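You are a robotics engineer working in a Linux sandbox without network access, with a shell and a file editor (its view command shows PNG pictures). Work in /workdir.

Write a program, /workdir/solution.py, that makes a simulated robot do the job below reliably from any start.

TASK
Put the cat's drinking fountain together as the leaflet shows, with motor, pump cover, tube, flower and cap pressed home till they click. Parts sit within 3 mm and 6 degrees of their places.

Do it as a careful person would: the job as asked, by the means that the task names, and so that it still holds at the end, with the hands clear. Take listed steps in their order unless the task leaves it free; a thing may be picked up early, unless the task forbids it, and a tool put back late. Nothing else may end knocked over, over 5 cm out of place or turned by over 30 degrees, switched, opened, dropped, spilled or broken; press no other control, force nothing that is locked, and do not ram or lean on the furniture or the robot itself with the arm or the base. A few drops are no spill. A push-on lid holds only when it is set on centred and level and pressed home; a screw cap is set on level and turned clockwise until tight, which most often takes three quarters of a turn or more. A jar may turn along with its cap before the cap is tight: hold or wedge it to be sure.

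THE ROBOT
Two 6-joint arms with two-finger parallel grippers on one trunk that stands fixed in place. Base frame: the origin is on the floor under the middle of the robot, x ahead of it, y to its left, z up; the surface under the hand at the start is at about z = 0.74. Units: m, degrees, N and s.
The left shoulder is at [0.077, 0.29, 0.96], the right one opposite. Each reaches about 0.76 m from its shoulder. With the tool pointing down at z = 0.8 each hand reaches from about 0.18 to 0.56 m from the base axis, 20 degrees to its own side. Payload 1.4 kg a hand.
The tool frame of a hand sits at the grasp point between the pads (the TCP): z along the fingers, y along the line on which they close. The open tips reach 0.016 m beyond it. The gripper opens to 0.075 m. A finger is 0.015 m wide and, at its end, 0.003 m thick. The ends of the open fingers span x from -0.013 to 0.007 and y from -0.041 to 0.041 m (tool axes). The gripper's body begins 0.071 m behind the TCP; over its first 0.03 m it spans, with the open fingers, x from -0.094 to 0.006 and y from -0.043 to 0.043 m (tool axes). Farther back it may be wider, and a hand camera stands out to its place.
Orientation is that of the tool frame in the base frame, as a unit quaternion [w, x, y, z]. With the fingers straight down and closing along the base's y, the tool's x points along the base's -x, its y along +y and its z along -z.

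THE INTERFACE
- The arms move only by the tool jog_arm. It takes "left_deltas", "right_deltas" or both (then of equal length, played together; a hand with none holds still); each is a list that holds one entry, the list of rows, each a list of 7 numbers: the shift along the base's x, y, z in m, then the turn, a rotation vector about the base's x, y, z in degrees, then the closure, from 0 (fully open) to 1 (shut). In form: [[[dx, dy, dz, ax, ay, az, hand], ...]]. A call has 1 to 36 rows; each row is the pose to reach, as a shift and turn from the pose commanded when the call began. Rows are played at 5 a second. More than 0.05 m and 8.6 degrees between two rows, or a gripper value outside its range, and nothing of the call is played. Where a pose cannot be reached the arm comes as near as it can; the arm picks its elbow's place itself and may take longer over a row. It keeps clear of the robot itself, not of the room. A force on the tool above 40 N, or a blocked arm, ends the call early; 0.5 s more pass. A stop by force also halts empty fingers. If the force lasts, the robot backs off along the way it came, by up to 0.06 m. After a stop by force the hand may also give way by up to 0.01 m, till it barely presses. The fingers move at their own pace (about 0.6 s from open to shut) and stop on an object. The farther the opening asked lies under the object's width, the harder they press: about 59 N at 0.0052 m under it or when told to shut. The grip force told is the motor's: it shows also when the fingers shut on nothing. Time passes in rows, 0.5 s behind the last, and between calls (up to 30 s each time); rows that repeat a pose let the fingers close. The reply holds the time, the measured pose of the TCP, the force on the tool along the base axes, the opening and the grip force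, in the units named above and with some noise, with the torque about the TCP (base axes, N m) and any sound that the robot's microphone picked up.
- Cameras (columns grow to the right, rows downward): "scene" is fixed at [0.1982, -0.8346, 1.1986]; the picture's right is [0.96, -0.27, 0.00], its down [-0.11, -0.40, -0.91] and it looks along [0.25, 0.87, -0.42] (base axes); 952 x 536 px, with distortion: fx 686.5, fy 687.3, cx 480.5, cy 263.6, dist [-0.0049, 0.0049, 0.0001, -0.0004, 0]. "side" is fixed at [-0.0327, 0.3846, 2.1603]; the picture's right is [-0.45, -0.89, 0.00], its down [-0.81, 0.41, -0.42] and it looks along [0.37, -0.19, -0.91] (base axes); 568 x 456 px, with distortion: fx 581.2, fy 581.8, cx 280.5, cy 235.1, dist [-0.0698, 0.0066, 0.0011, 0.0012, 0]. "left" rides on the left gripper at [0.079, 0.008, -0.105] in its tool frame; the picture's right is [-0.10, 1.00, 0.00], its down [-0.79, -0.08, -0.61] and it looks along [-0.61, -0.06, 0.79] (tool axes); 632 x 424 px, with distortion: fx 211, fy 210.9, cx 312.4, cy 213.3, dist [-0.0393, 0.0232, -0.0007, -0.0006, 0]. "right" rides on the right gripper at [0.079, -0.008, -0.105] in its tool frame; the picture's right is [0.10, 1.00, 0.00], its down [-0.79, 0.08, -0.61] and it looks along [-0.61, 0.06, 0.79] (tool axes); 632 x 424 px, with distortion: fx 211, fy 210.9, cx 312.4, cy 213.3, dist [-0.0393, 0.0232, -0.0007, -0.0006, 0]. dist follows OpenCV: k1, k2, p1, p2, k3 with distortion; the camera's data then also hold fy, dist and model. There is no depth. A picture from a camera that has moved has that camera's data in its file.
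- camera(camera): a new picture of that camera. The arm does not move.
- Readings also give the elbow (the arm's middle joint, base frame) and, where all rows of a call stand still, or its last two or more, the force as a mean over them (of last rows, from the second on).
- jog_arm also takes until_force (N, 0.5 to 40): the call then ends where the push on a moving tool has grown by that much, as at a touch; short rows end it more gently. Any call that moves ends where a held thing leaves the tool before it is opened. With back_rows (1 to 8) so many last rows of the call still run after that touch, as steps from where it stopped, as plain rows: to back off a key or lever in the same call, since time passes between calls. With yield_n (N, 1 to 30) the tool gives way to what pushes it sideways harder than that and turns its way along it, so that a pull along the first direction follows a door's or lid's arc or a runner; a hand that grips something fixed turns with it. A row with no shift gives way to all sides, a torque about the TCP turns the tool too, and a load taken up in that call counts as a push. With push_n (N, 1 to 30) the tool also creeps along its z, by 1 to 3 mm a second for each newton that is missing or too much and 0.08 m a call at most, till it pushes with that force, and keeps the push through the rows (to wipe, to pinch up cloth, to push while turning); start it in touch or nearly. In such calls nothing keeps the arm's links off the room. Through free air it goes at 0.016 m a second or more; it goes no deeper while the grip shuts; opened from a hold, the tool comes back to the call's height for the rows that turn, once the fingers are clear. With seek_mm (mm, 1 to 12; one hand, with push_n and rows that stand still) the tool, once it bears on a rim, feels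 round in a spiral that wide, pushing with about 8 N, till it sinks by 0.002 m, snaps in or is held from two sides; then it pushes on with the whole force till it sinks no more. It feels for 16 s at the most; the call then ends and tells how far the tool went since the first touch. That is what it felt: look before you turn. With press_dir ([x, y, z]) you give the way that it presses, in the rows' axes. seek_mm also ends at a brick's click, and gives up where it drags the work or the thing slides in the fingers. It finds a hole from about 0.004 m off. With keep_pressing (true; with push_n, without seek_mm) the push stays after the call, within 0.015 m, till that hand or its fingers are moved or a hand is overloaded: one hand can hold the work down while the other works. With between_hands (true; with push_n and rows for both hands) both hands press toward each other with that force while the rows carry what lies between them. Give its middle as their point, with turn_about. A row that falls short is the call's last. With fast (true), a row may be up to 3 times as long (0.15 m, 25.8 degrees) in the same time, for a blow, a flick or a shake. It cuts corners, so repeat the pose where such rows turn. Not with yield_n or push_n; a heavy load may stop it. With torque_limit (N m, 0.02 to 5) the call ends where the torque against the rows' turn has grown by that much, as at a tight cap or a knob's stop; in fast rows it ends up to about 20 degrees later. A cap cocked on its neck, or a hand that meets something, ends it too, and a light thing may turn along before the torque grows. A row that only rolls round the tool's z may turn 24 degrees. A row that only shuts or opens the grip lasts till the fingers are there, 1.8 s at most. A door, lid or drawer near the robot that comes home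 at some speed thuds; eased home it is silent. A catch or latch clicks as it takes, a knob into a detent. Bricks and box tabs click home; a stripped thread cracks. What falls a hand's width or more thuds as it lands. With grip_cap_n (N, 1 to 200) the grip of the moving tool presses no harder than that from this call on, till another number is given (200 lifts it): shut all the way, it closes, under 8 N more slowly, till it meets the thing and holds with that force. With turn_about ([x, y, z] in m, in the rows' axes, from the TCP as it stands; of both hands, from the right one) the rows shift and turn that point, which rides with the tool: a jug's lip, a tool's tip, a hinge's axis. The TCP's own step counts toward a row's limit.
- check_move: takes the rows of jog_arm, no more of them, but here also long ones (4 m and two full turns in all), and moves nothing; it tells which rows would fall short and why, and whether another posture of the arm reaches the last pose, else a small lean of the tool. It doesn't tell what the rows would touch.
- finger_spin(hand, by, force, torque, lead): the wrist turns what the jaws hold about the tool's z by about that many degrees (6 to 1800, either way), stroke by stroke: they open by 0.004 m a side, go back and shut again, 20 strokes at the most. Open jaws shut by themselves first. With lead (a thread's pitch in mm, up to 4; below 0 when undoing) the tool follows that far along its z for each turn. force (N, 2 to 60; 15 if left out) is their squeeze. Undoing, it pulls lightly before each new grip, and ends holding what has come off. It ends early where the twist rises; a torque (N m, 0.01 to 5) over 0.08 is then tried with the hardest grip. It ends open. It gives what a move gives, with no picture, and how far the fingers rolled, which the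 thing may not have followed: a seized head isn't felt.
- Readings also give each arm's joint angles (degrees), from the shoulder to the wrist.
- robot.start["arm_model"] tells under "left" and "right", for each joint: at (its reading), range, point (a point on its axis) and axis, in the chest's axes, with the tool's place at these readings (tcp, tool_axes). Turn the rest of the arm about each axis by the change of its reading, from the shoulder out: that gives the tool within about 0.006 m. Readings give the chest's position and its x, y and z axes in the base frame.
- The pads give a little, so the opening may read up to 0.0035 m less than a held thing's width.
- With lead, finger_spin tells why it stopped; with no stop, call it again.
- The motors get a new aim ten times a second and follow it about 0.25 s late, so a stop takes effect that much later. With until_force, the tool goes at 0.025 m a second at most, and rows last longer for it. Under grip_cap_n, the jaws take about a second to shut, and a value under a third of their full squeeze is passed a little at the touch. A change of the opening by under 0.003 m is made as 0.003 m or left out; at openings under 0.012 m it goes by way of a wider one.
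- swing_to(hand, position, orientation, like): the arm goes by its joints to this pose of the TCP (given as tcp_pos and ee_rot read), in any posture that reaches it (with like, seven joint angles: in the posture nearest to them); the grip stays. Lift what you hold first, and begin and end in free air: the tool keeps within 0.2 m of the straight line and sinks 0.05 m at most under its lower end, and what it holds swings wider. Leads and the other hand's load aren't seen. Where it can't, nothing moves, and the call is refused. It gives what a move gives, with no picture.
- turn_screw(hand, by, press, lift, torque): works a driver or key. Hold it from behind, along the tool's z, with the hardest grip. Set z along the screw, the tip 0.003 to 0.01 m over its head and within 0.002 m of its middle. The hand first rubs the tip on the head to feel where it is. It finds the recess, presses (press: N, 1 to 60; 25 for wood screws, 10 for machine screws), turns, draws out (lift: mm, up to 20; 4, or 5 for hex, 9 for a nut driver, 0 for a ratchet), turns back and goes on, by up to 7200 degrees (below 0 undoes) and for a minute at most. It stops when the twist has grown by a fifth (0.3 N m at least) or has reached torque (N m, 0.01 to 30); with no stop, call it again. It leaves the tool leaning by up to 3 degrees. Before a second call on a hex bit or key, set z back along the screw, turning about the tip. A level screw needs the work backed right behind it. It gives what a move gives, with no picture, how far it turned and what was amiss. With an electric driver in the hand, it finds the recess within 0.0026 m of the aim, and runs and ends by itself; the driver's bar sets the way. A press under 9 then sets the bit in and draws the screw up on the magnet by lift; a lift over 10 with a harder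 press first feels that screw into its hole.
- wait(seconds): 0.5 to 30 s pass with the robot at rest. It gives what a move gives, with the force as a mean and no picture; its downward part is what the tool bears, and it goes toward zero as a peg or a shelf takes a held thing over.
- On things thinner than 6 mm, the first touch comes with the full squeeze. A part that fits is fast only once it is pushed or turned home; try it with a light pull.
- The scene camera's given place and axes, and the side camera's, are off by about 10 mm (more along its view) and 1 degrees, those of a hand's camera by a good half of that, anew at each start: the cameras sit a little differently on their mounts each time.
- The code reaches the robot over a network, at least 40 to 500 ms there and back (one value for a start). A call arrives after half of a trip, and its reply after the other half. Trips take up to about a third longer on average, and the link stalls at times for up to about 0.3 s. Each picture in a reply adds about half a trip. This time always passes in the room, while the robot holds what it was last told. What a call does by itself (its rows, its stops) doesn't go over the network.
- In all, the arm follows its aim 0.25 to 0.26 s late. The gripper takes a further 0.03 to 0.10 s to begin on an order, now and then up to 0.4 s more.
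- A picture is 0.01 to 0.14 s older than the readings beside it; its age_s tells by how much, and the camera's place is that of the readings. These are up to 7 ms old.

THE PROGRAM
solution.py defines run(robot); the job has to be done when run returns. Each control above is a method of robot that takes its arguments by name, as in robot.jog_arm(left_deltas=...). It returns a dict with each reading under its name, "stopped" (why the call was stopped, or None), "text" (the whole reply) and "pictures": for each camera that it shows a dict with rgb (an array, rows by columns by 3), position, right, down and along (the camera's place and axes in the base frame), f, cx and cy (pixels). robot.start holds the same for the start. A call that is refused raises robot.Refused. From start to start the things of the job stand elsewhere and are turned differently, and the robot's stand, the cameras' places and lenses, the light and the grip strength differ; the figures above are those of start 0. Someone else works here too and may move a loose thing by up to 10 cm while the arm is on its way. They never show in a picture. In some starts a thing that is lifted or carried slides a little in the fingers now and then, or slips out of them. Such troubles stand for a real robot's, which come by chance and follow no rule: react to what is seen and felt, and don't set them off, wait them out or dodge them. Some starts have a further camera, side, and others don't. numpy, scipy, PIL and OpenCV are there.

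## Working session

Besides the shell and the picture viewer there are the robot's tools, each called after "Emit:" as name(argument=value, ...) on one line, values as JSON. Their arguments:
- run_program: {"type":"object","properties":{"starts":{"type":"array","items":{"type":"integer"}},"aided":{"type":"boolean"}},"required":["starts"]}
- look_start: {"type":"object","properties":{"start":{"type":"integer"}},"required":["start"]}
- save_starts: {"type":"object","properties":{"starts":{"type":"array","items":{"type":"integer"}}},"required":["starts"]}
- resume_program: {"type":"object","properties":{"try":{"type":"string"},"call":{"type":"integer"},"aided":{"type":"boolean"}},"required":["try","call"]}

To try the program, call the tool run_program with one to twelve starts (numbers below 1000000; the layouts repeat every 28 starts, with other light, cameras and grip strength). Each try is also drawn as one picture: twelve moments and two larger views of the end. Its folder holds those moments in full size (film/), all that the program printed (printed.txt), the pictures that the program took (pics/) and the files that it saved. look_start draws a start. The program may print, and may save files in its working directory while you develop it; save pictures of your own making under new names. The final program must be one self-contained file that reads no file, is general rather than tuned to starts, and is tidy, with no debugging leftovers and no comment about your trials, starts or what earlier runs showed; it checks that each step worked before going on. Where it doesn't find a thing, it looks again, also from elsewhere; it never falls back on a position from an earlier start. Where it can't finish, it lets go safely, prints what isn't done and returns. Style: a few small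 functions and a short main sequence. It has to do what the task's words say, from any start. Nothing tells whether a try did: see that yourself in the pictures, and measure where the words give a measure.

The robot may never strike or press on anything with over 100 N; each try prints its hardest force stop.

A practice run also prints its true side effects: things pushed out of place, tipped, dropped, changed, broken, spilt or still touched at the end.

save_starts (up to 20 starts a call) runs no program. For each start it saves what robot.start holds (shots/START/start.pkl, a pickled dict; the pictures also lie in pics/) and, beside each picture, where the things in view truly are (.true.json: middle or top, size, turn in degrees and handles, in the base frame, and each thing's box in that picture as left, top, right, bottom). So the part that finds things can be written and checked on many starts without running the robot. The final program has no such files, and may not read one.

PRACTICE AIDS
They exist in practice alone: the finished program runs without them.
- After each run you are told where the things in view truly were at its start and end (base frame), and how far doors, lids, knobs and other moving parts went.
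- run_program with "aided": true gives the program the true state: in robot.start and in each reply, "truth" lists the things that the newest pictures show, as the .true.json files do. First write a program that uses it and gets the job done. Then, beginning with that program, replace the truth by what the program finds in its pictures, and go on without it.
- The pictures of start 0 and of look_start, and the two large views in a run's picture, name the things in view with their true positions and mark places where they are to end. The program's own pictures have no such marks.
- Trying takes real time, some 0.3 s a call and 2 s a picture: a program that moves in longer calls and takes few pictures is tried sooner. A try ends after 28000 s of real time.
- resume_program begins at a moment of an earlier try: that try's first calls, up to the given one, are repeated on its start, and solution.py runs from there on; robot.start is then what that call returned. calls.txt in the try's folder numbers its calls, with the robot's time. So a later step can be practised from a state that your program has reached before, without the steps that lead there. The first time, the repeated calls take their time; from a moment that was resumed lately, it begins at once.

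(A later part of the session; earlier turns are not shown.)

```bash
cd /workdir; ls runs | tail -12; for s in 56 58 62 63 67 69 71 73; do echo "== $s"; cat runs/028_start$s/printed.txt | head -20; done
```

```text
027_start21
027_start44
027_start49
027_start55
028_start56
028_start58
028_start62
028_start63
028_start67
028_start69
028_start71
028_start73
== 56
The fountain is put together.
calls 868 real 1494 cpu 74
== 58
Trying again: the left arm was stopped
Trying again: the left arm was stopped
Trying again: the filter holder is not where it was
Trying again: the flower does not go into its seat
The fountain is put together.
calls 1116 real 1831 cpu 95
== 62
Trying again: something has been moved
Trying again: something has been moved
Trying again: the right arm was stopped
Trying again: the dish does not go into its seat
The fountain is put together.
calls 1069 real 2159 cpu 87
== 63
The fountain is put together.
calls 768 real 1121 cpu 64
== 67
Trying again: the dish is not where it was
The fountain is put together.
calls 1011 real 1551 cpu 94
== 69
Trying again: the left arm was stopped
Trying again: the right arm was stopped
Trying again: something has been moved
The fountain is put together.
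calls 854 real 1418 cpu 68
== 71
Trying again: something has been moved
The fountain is put together.
calls 819 real 1350 cpu 67
== 73
Trying again: something has been moved
The fountain is put together.
calls 1006 real 1397 cpu 73
```

```bash
cd /workdir/dev; python lf.py 028; cat lf.py
```

```text
# first and last film frames with their difference
import sys,glob,cv2,numpy as np
rows=[]
for d in sorted(sum((glob.glob('../runs/%s*'%a) for a in sys.argv[1:]),[])):
    fs=sorted(glob.glob(d+'/film/*'));a,b=cv2.imread(fs[0]),cv2.imread(fs[-1])
    g=lambda x:cv2.GaussianBlur(np.float32(x),(0,0),1)
    diff=np.uint8(np.clip(3*abs(g(a)-g(b)*a.mean()/b.mean()).max(2),0,255))
    im=b.copy();im[...,2]=np.maximum(im[...,2]//2,diff);im[...,:2]//=2;im=np.uint8(np.clip(im*1.3,0,255))
    im=cv2.resize(im[20:380],(426,240),interpolation=cv2.INTER_AREA);cv2.putText(im,d[8:],(4,14),0,.5,(255,255,255));rows.append(im)
rows+=[rows[0]*0]*(-len(rows)%3)
cv2.imwrite('../v/a.png',np.vstack([np.hstack(rows[i:i+3]) for i in range(0,len(rows),3)]))
```

View /workdir/v/a.png

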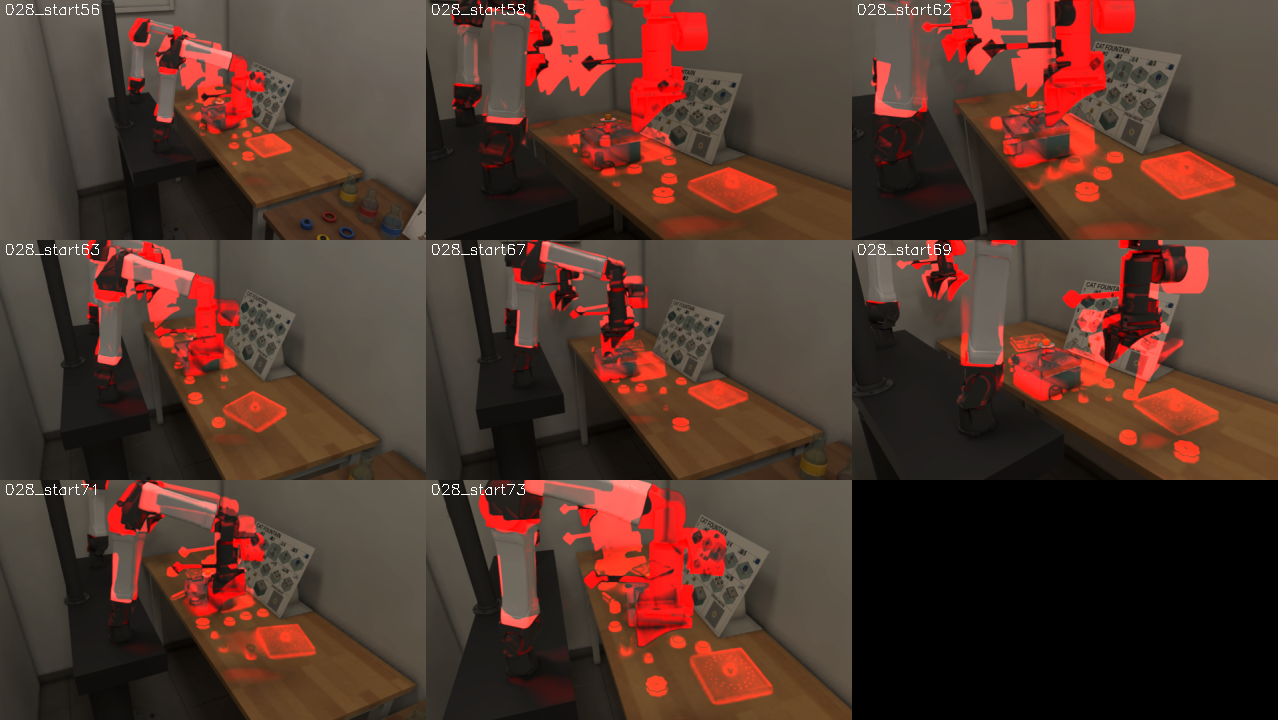

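```bash
cd /workdir/runs; for s in 67 62 58 69; do echo "== $s"; grep "heard\|seated\|ASTRAY\|TROUBLE\|LOSE" 028_start$s/trace.txt | cut -c1-170; done
```

```text
== 67
#162    jog l press [453.2 -48.  773.4] lag [ -9.9  11.9 -14.4] F 17.6 w 39.2 relerr [1.6 0.7 2.6] foot 5.3/8 tilt 1.1/0 heard: snap
#168  seated motor off [-0.  -0.1 -0.3] ([0.748, 0.778], 0, 9.0) -94.0 check 109/0.59 0.4 [ 0.5 -0.7 -0.2 -1.2 -0.1  0. ] due 0
#210  seated rotor off [-1.   0.  -0.2] ([0.76, 0.789], 0, 42.0) -94.0 check 90/0.59 0.5 [ 0.1  0.6  0.4 -0.5 -0.2 -0.1] due 0
#256    jog l press [453.8 -47.1 792.6] lag [-16.8  16.1 -17.2] F 16.6 w 38.9 relerr [0.5 0.7 4.2] foot 27.8/32 tilt 0.4/0 heard: snap
#261  seated pump cover off [ 0.1  0.1 -0.2] ([0.772, 0.806], 0, 9.0) -94.0 check 111/0.68 0.7 [-0.2  0.3  0.5 -0.8  1.9 -0. ] due 0
#318  seated sleeve off [-0.  -1.  -0.1] ([0.755, 0.787], 0, -154.0) -94.0 check 144/0.64 0.5 [ 0.5 -0.8 -0.  -1.2 -0.  -0. ] due 0
#386  seated tube off [-0.2  0.2  1.8] ([0.795, 0.872], 0, 28.0) -94.0 check 167/0.97 0.6 [-0.1  0.2  1.1 -0.  -0.6  0. ] due 1
#401    jog r press [455.4 -52.9 811.3] lag [ 2.2  2.6 -9.2] F 15.4 w 22.7  heard: snap
#407  seated tube off [-0.2  0.1 -0.2] ([0.794, 0.87], 0, 28.0) -94.0 check 168/0.97 0.2 [ 0.1 -0.2  0.1  0.1 -0.1  0. ] due 0
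#484  seated cartridge off [ 0.4  0.9 -0.1] ([0.748, 0.79], 0, -154.0) -94.0 check 33/0.94 0.6 [ 0.5 -0.2  0.2 -0.1  0.2  0. ] due 0
#514  seated float off [ 0.1 -0.9 -0.4] ([0.748, 0.766], 0, -102.0) -94.0 check 21/0.72 0.6 [-0.3 -0.3 -0.3  0.3  0.1 -0. ] due 0
#592  seated filter holder off [ 1.  -0.9  0.5] ([0.799, 0.826], 0, -94.0) -94.0 check 1165/0.77 0.0 [ 0.  -0.   0.  -0.   0.1 -0. ] due 0
#650  seated filter off [ 0.8 -1.7  0.2] ([0.802, 0.819], 0, 115.0) -94.0 check 117/0.60 0.5 [ 0.7 -0.4 -0.7  3.4  2.5  0. ] due 0
#681  seated filter off [0.6 0.3 0.5] ([0.802, 0.819], 0, 150.0) -94.0 check 115/0.92 1.1 [-0.5  0.8  1.   0.4  0.5  0. ] due 0
#724  seated filter off [ 0.7 -0.3  0.6] ([0.802, 0.819], 0, -167.0) -94.0 check 113/0.88 0.3 [0.1 0.2 0.1 0.2 0.  0. ] due 0
#756  seated filter off [ 1.3 -0.2  0.5] ([0.802, 0.819], 0, -88.0) -94.0 check 66/0.50 1.3 [-0.1 -1.3 -0.9 -2.4  1.7 -0. ] due 0
#798 LOSE dish [ 695.9 -436.1  757.1] true off [ -6.9 -15.9  -0.1]
#798 TROUBLE Trouble the dish is not where it was
#881  seated dish off [ 1.  -1.  -0.4] ([0.813, 0.848], 0, 86.0) -94.0 check 483/0.80 0.0 [ 0.1  0.   0.   0.2 -0.3 -0. ] due 0
#931  seated flower off [0.2 0.1 0.8] ([0.859, 0.886], 0, -34.0) -94.0 check 63/0.85 0.9 [0.  1.  0.  0.4 0.1 0. ] due 1
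#946    jog r press [454.8 -52.2 890.9] lag [-5.4 -3.9 -9.2] F 15.3 w 17.5  heard: snap
#952  seated flower off [ 0.1  0.  -0.2] ([0.857, 0.884], 0, -34.0) -94.0 check 68/0.92 1.4 [-0.8  1.  -0.8  0.2  0.2  0.1] due 0
#986  seated cap off [0.3 0.  1. ] ([0.877, 0.893], 0, -40.0) -94.0 check 40/0.89 1.0 [-0.4  0.9  0.6  1.  -0.7  0. ] due 1
#1004    jog r press [453.  -52.5 906.1] lag [-15.7  -8.  -14.8] F 19.4 w 3.5  heard: snap
#1010  seated cap off [ 0.3 -0.   0. ] ([0.876, 0.892], 0, -41.0) -94.0 check 40/0.87 0.7 [-0.4  0.7  0.   1.3  0.1  0. ] due 0
== 62
#98    jog l press [419.2 -67.  775.7] lag [ -3.9   3.6 -11.4] F 16.9 w 38.3 relerr [1.5 0.  1.1] foot 6.9/8 tilt 0.9/0 heard: snap
#104  seated motor off [ 0.1  0.  -0.3] ([0.748, 0.778], 0, -174.0) -96.0 check 116/0.73 0.4 [-0.3 -0.4 -0.2  0.2  0.4 -0. ] due 0
#141  seated rotor off [-0.   1.  -0.2] ([0.76, 0.789], 0, -6.0) -96.0 check 90/0.81 0.4 [-0.4 -0.1  0.1 -0.3 -0.4  0. ] due 0
#180    jog l press [421.1 -65.7 793.3] lag [-4.8  3.  -9.8] F 14.2 w 38.3 relerr [-0.6 -1.   2.2] foot 29.5/32 tilt 0.1/0 heard: snap
#185  seated pump cover off [-0.1  0.1 -0.2] ([0.772, 0.806], 0, 142.0) -96.0 check 118/0.76 0.3 [-0.5 -0.1  0.8 -1.3 -0.2 -0. ] due 0
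#224  seated sleeve off [ 0.  -0.  -0.1] ([0.755, 0.787], 0, -70.0) -96.0 check 142/0.56 0.3 [ 0.2 -0.7 -0.1 -0.7  0.  -0. ] due 0
#229 TROUBLE Moved something has been moved
#283  seated tube off [-0.  -0.4  1.8] ([0.795, 0.872], 0, 52.0) -96.0 check 167/0.96 0.4 [ 0.1 -0.2  0.9  0.5 -0.2  0. ] due 1
#297    jog r press [420.8 -71.  812.5] lag [-0.4  1.8 -7.3] F 15.9 w 22.4  heard: snap
#303  seated tube off [ 0.  -0.4 -0.2] ([0.794, 0.87], 0, 52.0) -96.0 check 117/0.83 0.2 [-0.1  0.6  0.1  1.3  0.   0. ] due 0
#339  ASTRAY cartridge off [0.1 0.3 0.7] ([0.751, 0.794], 1, 164.0) -96.0 check 54/0.98 2.4 [ 0.2  1.   2.2 -1.2 -0.  -0. ] due 0
#385  seated cartridge off [ 1.2 -0.3  0.1] ([0.748, 0.79], 0, 162.0) -96.0 check 25/1.00 0.5 [ 0.1  0.  -0.1  0.2  1.  -0. ] due 0
#460  seated float off [ 0.4  0.3 -0.3] ([0.748, 0.766], 0, 46.0) -96.0 check 0/0.00 0.0 [0. 0. 0. 0. 0. 0.] due 0
#554  seated filter holder off [ 1.1 -1.2  0.5] ([0.799, 0.826], 0, 84.0) -96.0 check 1059/0.89 0.0 [-0.  0.  0.  0. -0.  0.] due 0
#559 TROUBLE Moved something has been moved
#583 TROUBLE Trouble the right arm was stopped
#594 LOSE filter [ 456.  -500.   748.4] true off [5.  2.  0.6]
#628  seated filter off [ 0.7 -0.4  0.2] ([0.802, 0.819], 0, -159.0) -96.0 check 113/0.92 1.0 [-0.5 -0.4 -0.7  0.4 -0.2 -0. ] due 0
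#661  seated filter off [ 1.2 -0.3  0.3] ([0.802, 0.819], 0, -43.0) -96.0 check 111/0.91 0.0 [-0.2  0.2  0.4  0.2  0.4 -0. ] due 0
#716  seated filter off [0.6 1.  0.5] ([0.802, 0.819], 0, -61.0) -96.0 check 115/0.61 0.5 [ 0.7  0.2 -0.5  4.   1.1  0. ] due 0
#745  seated filter off [0.2 0.2 0.4] ([0.802, 0.819], 0, -82.0) -96.0 check 88/0.89 0.8 [-0.8 -0.1  0.1  0.3 -0.4  0. ] due 0
#872 TROUBLE Trouble the dish does not go into its seat
#885 LOSE dish [ 484.  -556.   757.5] true off [0.  9.  0.5]
#964  seated dish off [1.  1.  0.6] ([0.813, 0.848], 0, -6.0) -96.0 check 492/0.76 0.3 [ 0.1  0.4  0.8  1.7 -0.5  0.1] due 0
#999  seated flower off [-0.1  0.6  0.8] ([0.859, 0.886], 0, -21.0) -96.0 check 61/0.96 0.2 [-0.  -0.1  0.   0.4 -0.2  0. ] due 1
#1014    jog r press [420.1 -74.9 890.8] lag [ -0.5   0.4 -10.3] F 17.8 w 16.5  heard: snap
#1020  seated flower off [ 0.1  0.9 -0.2] ([0.857, 0.884], 0, -21.0) -96.0 check 62/0.95 0.3 [ 0.1 -0.2 -0.4 -0.1  0.7 -0. ] due 0
#1046  seated cap off [0.1 1.1 1. ] ([0.877, 0.893], 0, 6.0) -96.0 check 38/0.97 0.7 [ 0.5  0.2  0.5  0.2 -0.1  0. ] due 1
#1062    jog r press [420.2 -74.9 906.3] lag [  0.   -0.8 -12. ] F 20.8 w 3.3  heard: snap
#1068  seated cap off [0.2 1.2 0. ] ([0.876, 0.892], 0, 6.0) -96.0 check 38/0.95 0.1 [ 0.2  0.  -0.2  0.1  0.  -0. ] due 0
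== 58
#83 TROUBLE Trouble the left arm was stopped
#84 LOSE cartridge [371.8 396.8 817.7] true off [ 62.2 -58.8 -63.7]
#144    jog r press [443.2 -18.3 774.4] lag [ -7.1  -5.1 -11.2] F 16.8 w 38.9 relerr [0.5 0.3 2.2] foot 5.9/8 tilt 1.0/0 heard: snap
#149  seated motor off [ 0.   0.1 -0.3] ([0.748, 0.778], 0, -164.0) -98.0 check 113/0.72 0.5 [ 0.4 -0.3 -0.   0.5 -0.2  0. ] due 0
#193  seated rotor off [-0.   1.  -0.2] ([0.76, 0.789], 0, -83.0) -98.0 check 70/0.99 0.8 [-0.6  0.4 -0.1 -0.2 -0.9 -0. ] due 0
#235    jog l press [444.6 -14.3 794.1] lag [ -7.7   5.4 -12.3] F 17.8 w 38.9 relerr [0.5 0.  3.2] foot 29.0/32 tilt 1.4/0 heard: snap
#240  seated pump cover off [-0.1 -0.  -0.2] ([0.772, 0.806], 0, 93.0) -98.0 check 118/0.88 0.2 [ 0.4 -0.3 -0.4  0.5 -0.5  0. ] due 0
#273  seated sleeve off [ 1.  -0.  -0.1] ([0.755, 0.787], 0, -27.0) -98.0 check 143/0.87 0.5 [ 0.   0.2  1.1 -1.   0.1  0. ] due 0
#283 TROUBLE Trouble the left arm was stopped
#284 LOSE tube [452.4 297.5 770.8] true off [ -1.4  -3.5 -18.8]
#350  seated tube off [ 0.6 -0.3  1.8] ([0.796, 0.872], 0, 39.0) -98.0 check 167/0.99 0.4 [ 0.1 -0.2  1.4 -0.7 -0.9 -0. ] due 1
#367    jog r press [443.9 -18.7 812.2] lag [ -5.6  -2.7 -11.4] F 15.4 w 22.9  heard: snap
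#373  seated tube off [-0.4 -0.4 -0.2] ([0.794, 0.87], 0, 39.0) -98.0 check 167/0.96 0.2 [-0.2 -0.2  0.8  0.5 -0.4 -0. ] due 0
#479  seated cartridge off [ 0.7  0.5 -0. ] ([0.748, 0.79], 180, 165.0) -98.0 check 13/1.00 0.7 [0.3 0.1 0.3 0.2 0.8 0. ] due 0
#541  seated float off [ 0.1 -0.5 -0.1] ([0.748, 0.766], 0, -15.0) -98.0 check 0/0.00 0.0 [0. 0. 0. 0. 0. 0.] due 0
#546 LOSE filter holder [633.4 305.1 753.3] true off [-83.4  -1.1  -0.3]
#546 TROUBLE Trouble the filter holder is not where it was
#617  seated filter holder off [ 0.9 -0.2  0.5] ([0.799, 0.826], 0, 82.0) -98.0 check 1015/0.94 0.0 [ 0.   0.   0.  -0.1 -0.  -0. ] due 0
#644  seated filter off [ 0.7 -0.6  0.2] ([0.802, 0.819], 0, -149.0) -98.0 check 115/0.84 0.5 [ 0.3 -0.2 -0.4  0.4 -0.1  0. ] due 0
#681  seated filter off [1.5 1.3 0.3] ([0.802, 0.819], 0, 108.0) -98.0 check 124/0.90 1.0 [ 0.5  0.9 -0.   0.1  0.1 -0. ] due 0
#716  seated filter off [ 1.3 -0.4  0.4] ([0.802, 0.819], 0, -141.0) -98.0 check 100/0.94 0.6 [ 0.5 -0.   0.2 -0.3  0.4 -0. ] due 0
#746  seated filter off [ 2.2 -0.7  0.6] ([0.802, 0.819], 0, -84.0) -98.0 check 113/0.88 0.6 [0.4 0.4 0.1 0.7 0.5 0. ] due 0
#797  seated dish off [ 2.  -0.1 -0.4] ([0.813, 0.848], 0, 83.0) -98.0 check 480/0.81 0.4 [0.1 0.2 0.4 0.6 0.  0. ] due 0
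#947 TROUBLE Trouble the flower does not go into its seat
#957 LOSE flower [ 512.  -192.   753.4] true off [ 1.  -1.   2.6]
#1040  seated flower off [-0.6 -0.4  0.8] ([0.859, 0.886], 0, 96.0) -98.0 check 68/0.89 0.9 [-0.8  0.6  0.2  1.1 -0.7 -0.4] due 1
#1058    jog l press [442.2 -12.5 890. ] lag [ -9.6   7.4 -12.9] F 14.4 w 16.6  heard: snap
#1064  seated flower off [-0.5 -0.3 -0.2] ([0.857, 0.884], 0, 96.0) -98.0 check 70/0.91 0.4 [-0.4 -0.3 -0.  -0.2  0.4 -0.8] due 0
#1092  seated cap off [-0.3 -0.3  1. ] ([0.877, 0.893], 0, 156.0) -98.0 check 40/0.85 0.2 [ 0.   0.2  0.3  1.2 -1.  -0. ] due 1
#1109    jog l press [442.9 -13.7 905.2] lag [ -9.7   8.8 -12.1] F 16.8 w 3.8  heard: snap
#1115  seated cap off [-0.3 -0.2  0. ] ([0.876, 0.892], 0, 156.0) -98.0 check 55/0.94 0.7 [-0.7 -0.  -0.2  1.9  1.2  0. ] due 0
== 69
#105    jog r press [416.8 -78.3 775.7] lag [ 5.5  2.8 -9.2] F 17.6 w 38.2 relerr [-1.1 -1.8  3.7] foot 4.7/8 tilt 1.0/0 heard: snap
#110  seated motor off [ 0.   0.  -0.3] ([0.748, 0.778], 0, 89.0) -93.0 check 120/0.75 0.2 [-0.  -0.3 -0.1 -0.4  0.3  0. ] due 0
#145  seated rotor off [-0.  -1.  -0.2] ([0.76, 0.789], 0, -122.0) -93.0 check 90/0.98 0.4 [ 0.1 -0.4 -0.  -0.2 -1.2  0.1] due 0
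#180    jog l press [415.2 -76.3 793.8] lag [-10.8   9.7  -9.8] F 13.6 w 38.5 relerr [-0.2 -0.8  3.1] foot 29.1/32 tilt 1.6/0 heard: snap
#185  seated pump cover off [-0.   0.  -0.2] ([0.772, 0.806], 0, 27.0) -93.0 check 143/0.76 0.7 [ 0.5  0.5 -0.   0.3  0.2 -0. ] due 0
#227  seated sleeve off [ 0.  -1.  -0.1] ([0.755, 0.787], 0, -47.0) -93.0 check 139/0.71 0.6 [ 0.3 -1.3 -0.1 -1.  -0.2  0. ] due 0
#312  seated tube off [-0.5  0.1  1.8] ([0.795, 0.872], 0, -74.0) -93.0 check 167/0.94 0.7 [-0.4  0.1  1.5 -0.1 -0.8 -0. ] due 1
#326    jog r press [414.5 -84.4 811.9] lag [ 1.8  2.4 -7.8] F 17.4 w 22.7  heard: snap
#332  seated tube off [-0.2 -0.1 -0.2] ([0.794, 0.87], 0, -74.0) -93.0 check 167/0.95 0.3 [ 0.3  0.3  0.3  0.3 -0.3  0. ] due 0
#386  seated cartridge off [ 0.1  0.9 -0.2] ([0.748, 0.791], 1, 124.0) -93.0 check 37/0.99 1.1 [ 0.   0.4  0.8 -0.7  0.7  0. ] due 0
#421  seated float off [ 0.6 -0.8  0.2] ([0.748, 0.766], 0, 78.0) -93.0 check 3/1.00 0.4 [-0.  -0.3  0.2 -0.  -0.   0. ] due 0
#433 TROUBLE Trouble the left arm was stopped
#434 LOSE filter holder [519.1 267.5 863.8] true off [  32.9   -3.5 -110.8]
#513  seated filter holder off [-0.1 -2.4  0.5] ([0.799, 0.826], 0, -93.0) -93.0 check 977/0.93 0.0 [-0.   0.   0.   0.1  0.  -0. ] due 0
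#549  seated filter off [-0.4 -1.   0.1] ([0.802, 0.819], 0, -93.0) -93.0 check 127/0.87 0.6 [-0.5  0.2 -0.   0.2 -0.2 -0. ] due 0
#580  seated filter off [ 1.2 -2.7  0.4] ([0.802, 0.819], 0, 134.0) -93.0 check 121/0.83 0.5 [ 0.2 -1.  -0.5  0.1  0.1  0. ] due 0
#611  seated filter off [-0.3 -1.4  0.3] ([0.802, 0.819], 0, -86.0) -93.0 check 123/0.84 0.4 [-0.4 -0.1 -0.1 -0.1 -0.6 -0. ] due 0
#622 TROUBLE Trouble the right arm was stopped
#623 LOSE filter [ 392.6 -367.8  803.4] true off [-13.6 -44.2 -55.4]
#633 TROUBLE Moved something has been moved
#661  seated filter off [ 1.3 -1.3  0.6] ([0.802, 0.819], 0, -16.0) -93.0 check 68/0.55 0.5 [ 0.5  0.1  0.2 -0.1 -0.2  0. ] due 0
#735  seated dish off [0.9 0.1 0.6] ([0.813, 0.848], 0, -93.0) -93.0 check 485/0.76 0.1 [ 0.1 -0.   0.  -0.1  0.1  0. ] due 0
#766  seated flower off [ 0.1 -0.7  0.8] ([0.859, 0.886], 0, 73.0) -93.0 check 62/0.94 0.2 [-0.4 -0.   0.2  0.1  0.3  0.1] due 1
#781    jog r press [413.3 -82.5 890.5] lag [-0.   0.3 -8.2] F 15.8 w 17.3  heard: snap
#787  seated flower off [ 0.2  0.3 -0.2] ([0.857, 0.884], 0, 73.0) -93.0 check 65/0.93 0.4 [ 0.5 -0.  -1.3 -0.2  0.5  0.1] due 0
#835  seated cap off [ 0.3 -0.5  1. ] ([0.877, 0.893], 0, 42.0) -93.0 check 40/0.89 0.3 [ 0.3  0.2  0.2  1.5 -0.7  0. ] due 1
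#847    jog r press [414.1 -82.4 908.6] lag [ 0.3 -0.4 -5.3] F 10.1 w 3.2  heard: snap
#853  seated cap off [0.4 0.6 0. ] ([0.876, 0.892], 0, 42.0) -93.0 check 40/0.93 0.2 [ 0.1  0.4 -0.5 -0.1  0.4 -0. ] due 0
```

View /workdir/runs/028_start67/film.png

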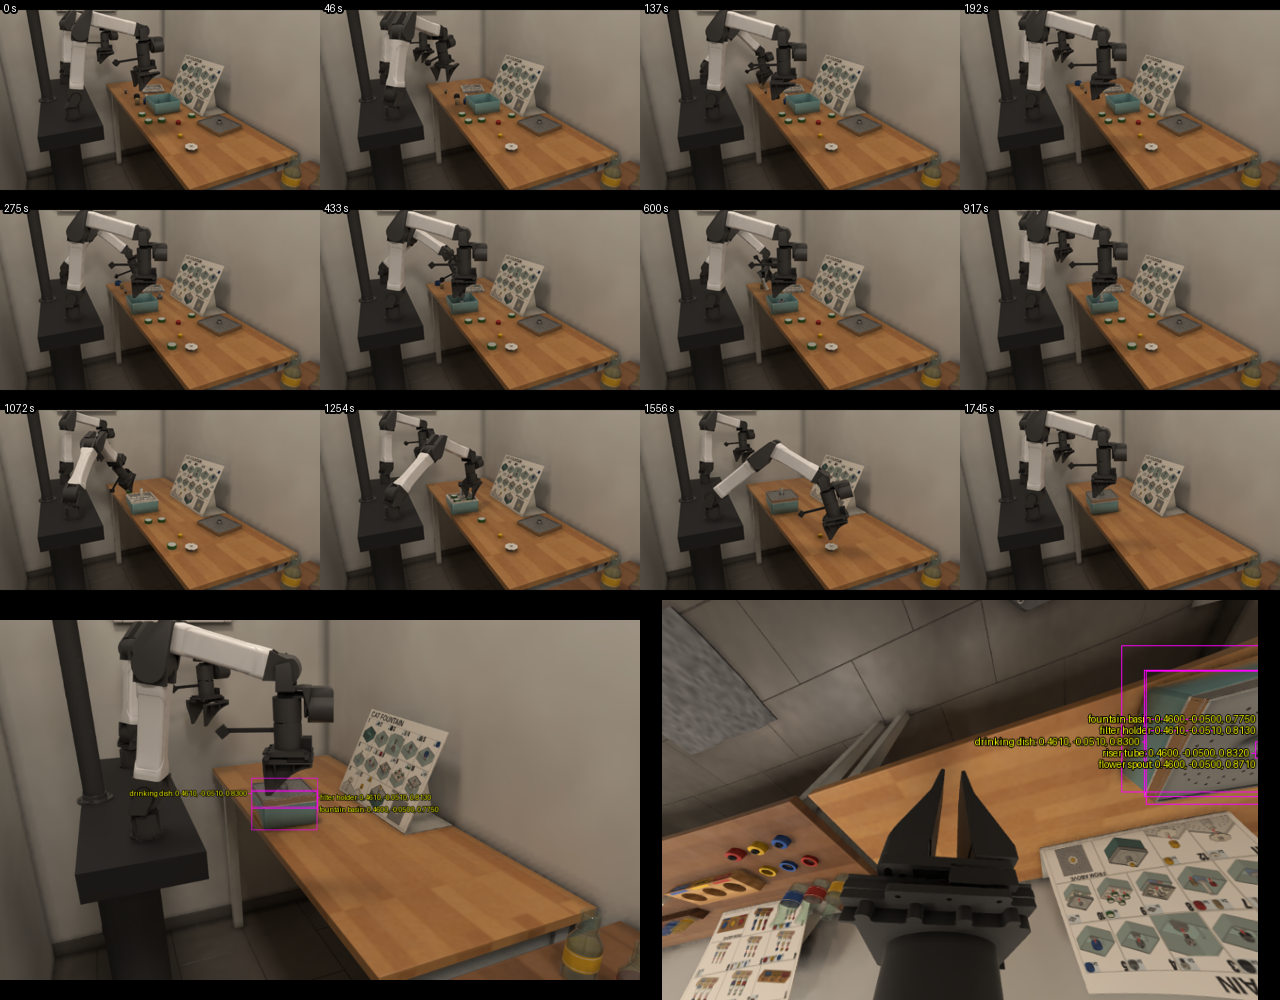

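```bash
cd /workdir/dev; ./q 028_start67 1004 1020 170; echo; ./q 028_start62 575 590 170
```

```text
#1004 r press [453. -52.5 906.1] L[-15.7 -8. -14.8] F 19.4 w 3.5 heard: snap
#1005 r unload [453.4 -51.7 908.4] L[-5.4 -3.2 -6.6] F 6.2 w 3.5 
#1006 r unload [454.7 -51.8 909.3] L[-0.9 -0.1 -3.4] F 2.2 w 3.5 
#1007 r press_on [453.7 -51.9 914.9] L[0.2 0. -1.] F 0.1 w 3.5 
#1008 r set_fingers [454.1 -51. 916.3] L[-0.2 -0.9 -2.4] F -0.5 w 12.4 
#1009 r press_on [454.4 -51.4 925.5] L[-0.5 -0.5 -0.9] F -0.8 w 12.4 
#1009 CHECK_SEAT right
#1010 @r [0.1 -0. 0.1 0. 0.1 0.] basi 533/81
#1010 seated cap off [0.3 -0. 0.] ([0.876, 0.892], 0, -41.0) -94.0 check 40/0.87 0.7 [-0.4 0.7 0. 1.3 0.1 0.] due 0
#1011 r travel [303.5 -414.9 970.5] L[0.7 0.3 -1.4] F -0.1 w 12.4 

#575 r steer [378.3 -108.2 831.2] L[-0.2 0.5 -1.] F -0.4 w 40.3 e[1.5 -1. 0.3] f70.2/70 t0.6/1
#576 r steer [378.2 -108. 831.3] L[-0.4 0.7 -0.4] F 0.1 w 40.3 e[1.6 -0.2 0.3] f70.3/70 t0.5/1
#577 @r [-0. 0.5 0.1 -0.3 -0.3 0.1] h0.97 e[1.5 -0.7 0.2] f70.4/70 t0.5/1 basi 704/86
#577 SINK right 62 6
#578 r sink [378.1 -106.4 827.7] L[-0.3 -0.4 -0.9] F 0.8 w 40.3 e[1.6 -0.8 -0.1] f66.6/67 t0.2/0
#579 r sink [377.6 -106.6 825.9] L[0.2 -0.2 -1.6] F 0.6 w 40.3 e[1.1 -1.6 -0.3] f64.8/65 t0.2/0
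#580 r sink [377.7 -106.7 823.6] L[0.1 -0.1 -1.8] F 1.9 w 40.3 e[1. -0.5 -0.] f62.6/62 t0.3/0
#581 r sink [377.8 -106.7 822.8] L[0. -0.1 -3.5] F 8.4 w 40.3 e[0.9 -0.5 0.8] f61.8/62 t0.3/0
#582 r unload [377.8 -106.4 823.7] L[1.3 0.3 -0.6] F 1.3 w 40.3 e[0.9 -0.8 -0.1] f62.6/62 t0.1/0
#583 r unload [378.5 -105.1 824.] L[0. 0. 0.] F 1.3 w 40.3 e[1.2 -2.3 -0.4] f63.0/62 t0.5/1 stopped in row 1 (right hand): the force on the tool passed its limit at 40 N 
#583 TROUBLE Trouble the right arm was stopped
#583 LET_GO right
#584 r let_go [378.2 -105.2 824.4] L[0.3 0.1 -0.3] F -0.3 w 40.3 e[1.5 -2.1 0.2] f63.3/63 t0.3/0
#585 r travel [454.7 -500.2 815.8] L[0.4 0.9 0.1] F 0.2 w 40.3 e[2. 1.1 -0.1] f54.6/54 t0.2/1
#586 @r [1.2 2.1 1.7 0.4 -0.5 -0.1] h0.97 e[0.8 -1. -1.8] f56.3/54 t0.0/1 
#587 r steer [455.8 -499.6 782.1] L[-0.9 0.2 -0.9] F 0.5 w 40.3 e[0.9 0.5 -2.4] f20.9/19 t0.0/1
#587 SINK right -5 4
#588 r sink [454.9 -499.5 774.8] L[-0. 0.1 -0.5] F 0.6 w 40.3 e[1.9 0.4 -2.] f13.6/11 t0.2/1
#589 r sink [455.4 -499.5 768.7] L[-0.6 0.1 -1.6] F 0.5 w 40.3 e[1.3 0.4 -2.] f7.6/5 t0.0/1
#590 r sink [455.5 -499.6 763.] L[-0.7 0.2 -2.1] F 3.5 w 40.3 e[1.2 0.5 -1.3] f1.8/0 t0.0/1
```

```bash
cd /workdir; cat src/k_main.py
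```

```text
# ---------------------------------------------------------------- the job

def carry(work, thing, barred=None):
    """Makes the next move with a part on its way to its seat, or out of a barred area."""
    move = next_move(work, thing, barred)
    if move is None:
        if barred is not None:
            raise Trouble(f'the {thing.kind.name} is in the way')
        return fetch(work, thing)
    try:
        pick(work, move.arm, thing, move.grasp)
    except Moved:
        raise
    except Trouble:
        thing.failed += ((move.arm, thing.pose @ move.grasp),)
        raise
    if move.is_seat:
        insert(work, move.arm, move.place)
    else:
        put_down(work, move.arm, move.place[None])


def clear(work, thing, by, margin):
    """Carries the other parts out of the way along which a thing is to be shifted."""
    for _ in range(12):
        if others := [other for other in in_the_way(work, swept(thing, by, margin)) if other is not thing]:
            carry(work, others[0], swept(thing, by, margin + 14))


def fetch(work, thing):
    """Makes room in front of a part that cannot be taken, and drags it nearer if it still cannot."""
    arm = work.nearest(thing.middle)
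    way = unit((arm.base - thing.middle) * [1, 1, 0])
    clear(work, thing, (110 if thing.kind.square else 230) * way, max(14, 60 - thing.kind.radius))
    if next_move(work, thing) is None:
        drag(work, arm, thing, way)


def slide_basin(work, by):
    arm, grasp = wall_grasp(work, by)
    close_in(work, arm, work.basin, grasp, 30)
    arm.set_fingers(0, grip_cap_n=40)
    start = arm.tool
    for _ in range(2):
        arm.nudge((by - (arm.tool - start)[:3, 3]) * [1, 1, 0], 8)
    arm.nudge(-.6 * arm.lag * [1, 1, 0])
    for thing in work.fountain:
        thing.pose = shifted(thing.pose, (arm.tool - start)[:3, 3] * [1, 1, 0])
    arm.set_fingers(24)
    arm.rise(35)
    work.look(arm)
    expect(work, work.basin)


def set_basin(work):
    """Slides the basin to where the hands reach well into it, moving parts aside first."""
    by = basin_shift(work)
    if by.any():
        clear(work, work.basin, by, 14)
        slide_basin(work, by)
    work.site = work.basin.middle


def advance(work, step):
    """Does the next thing that is needed for a step of the leaflet."""
    kind = STEPS[step]
    if not work.table.any():
        survey(work)
    search(work)
    things = [thing for thing in work.loose if thing.kind is kind]
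    if BASIN in work.missing():
        raise Trouble('the basin is nowhere to be seen')
    if norm(work.basin.middle - work.site) > 30 and step <= STEPS.index(HOLDER):
        set_basin(work)
    elif len(work.fountain) > step + 1:
        press_on(work, [thing for thing in work.fountain if thing.kind.clicks][-1])
    elif things:
        carry(work, things[0])
    else:
        raise Trouble(f'the {kind.name} is nowhere to be seen')


def free_hands(work):
    for arm in work.arms:
        if arm.held:
            let_go(work, arm)


def fit_part(work, step):
    """Tries till a step's part sits in the fountain and all has clicked, or goes no deeper. Tells whether it does."""
    for _ in range(14):
        try:
            free_hands(work)
            advance(work, step)
        except Trouble as trouble:
            print('Trying again:', trouble)
        if len(work.fountain) > step + 1 and (work.clicks_due <= 0 or work.full_presses >= 3):
            return True
    return False


def run(robot):
    work, done = Workplace(robot), 0
    while done < len(STEPS) and fit_part(work, done):
        done += 1
    with suppress(Trouble):
        free_hands(work)
        for arm in work.arms:
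            park(work, arm)
    if STEPS[done:]:
        print('Not fitted:', ', '.join(kind.name for kind in STEPS[done:]))
    elif work.clicks_due > 0:
        print('All parts are fitted and pressed, but one click was not heard.')
    else:
        print('The fountain is put together.')
```

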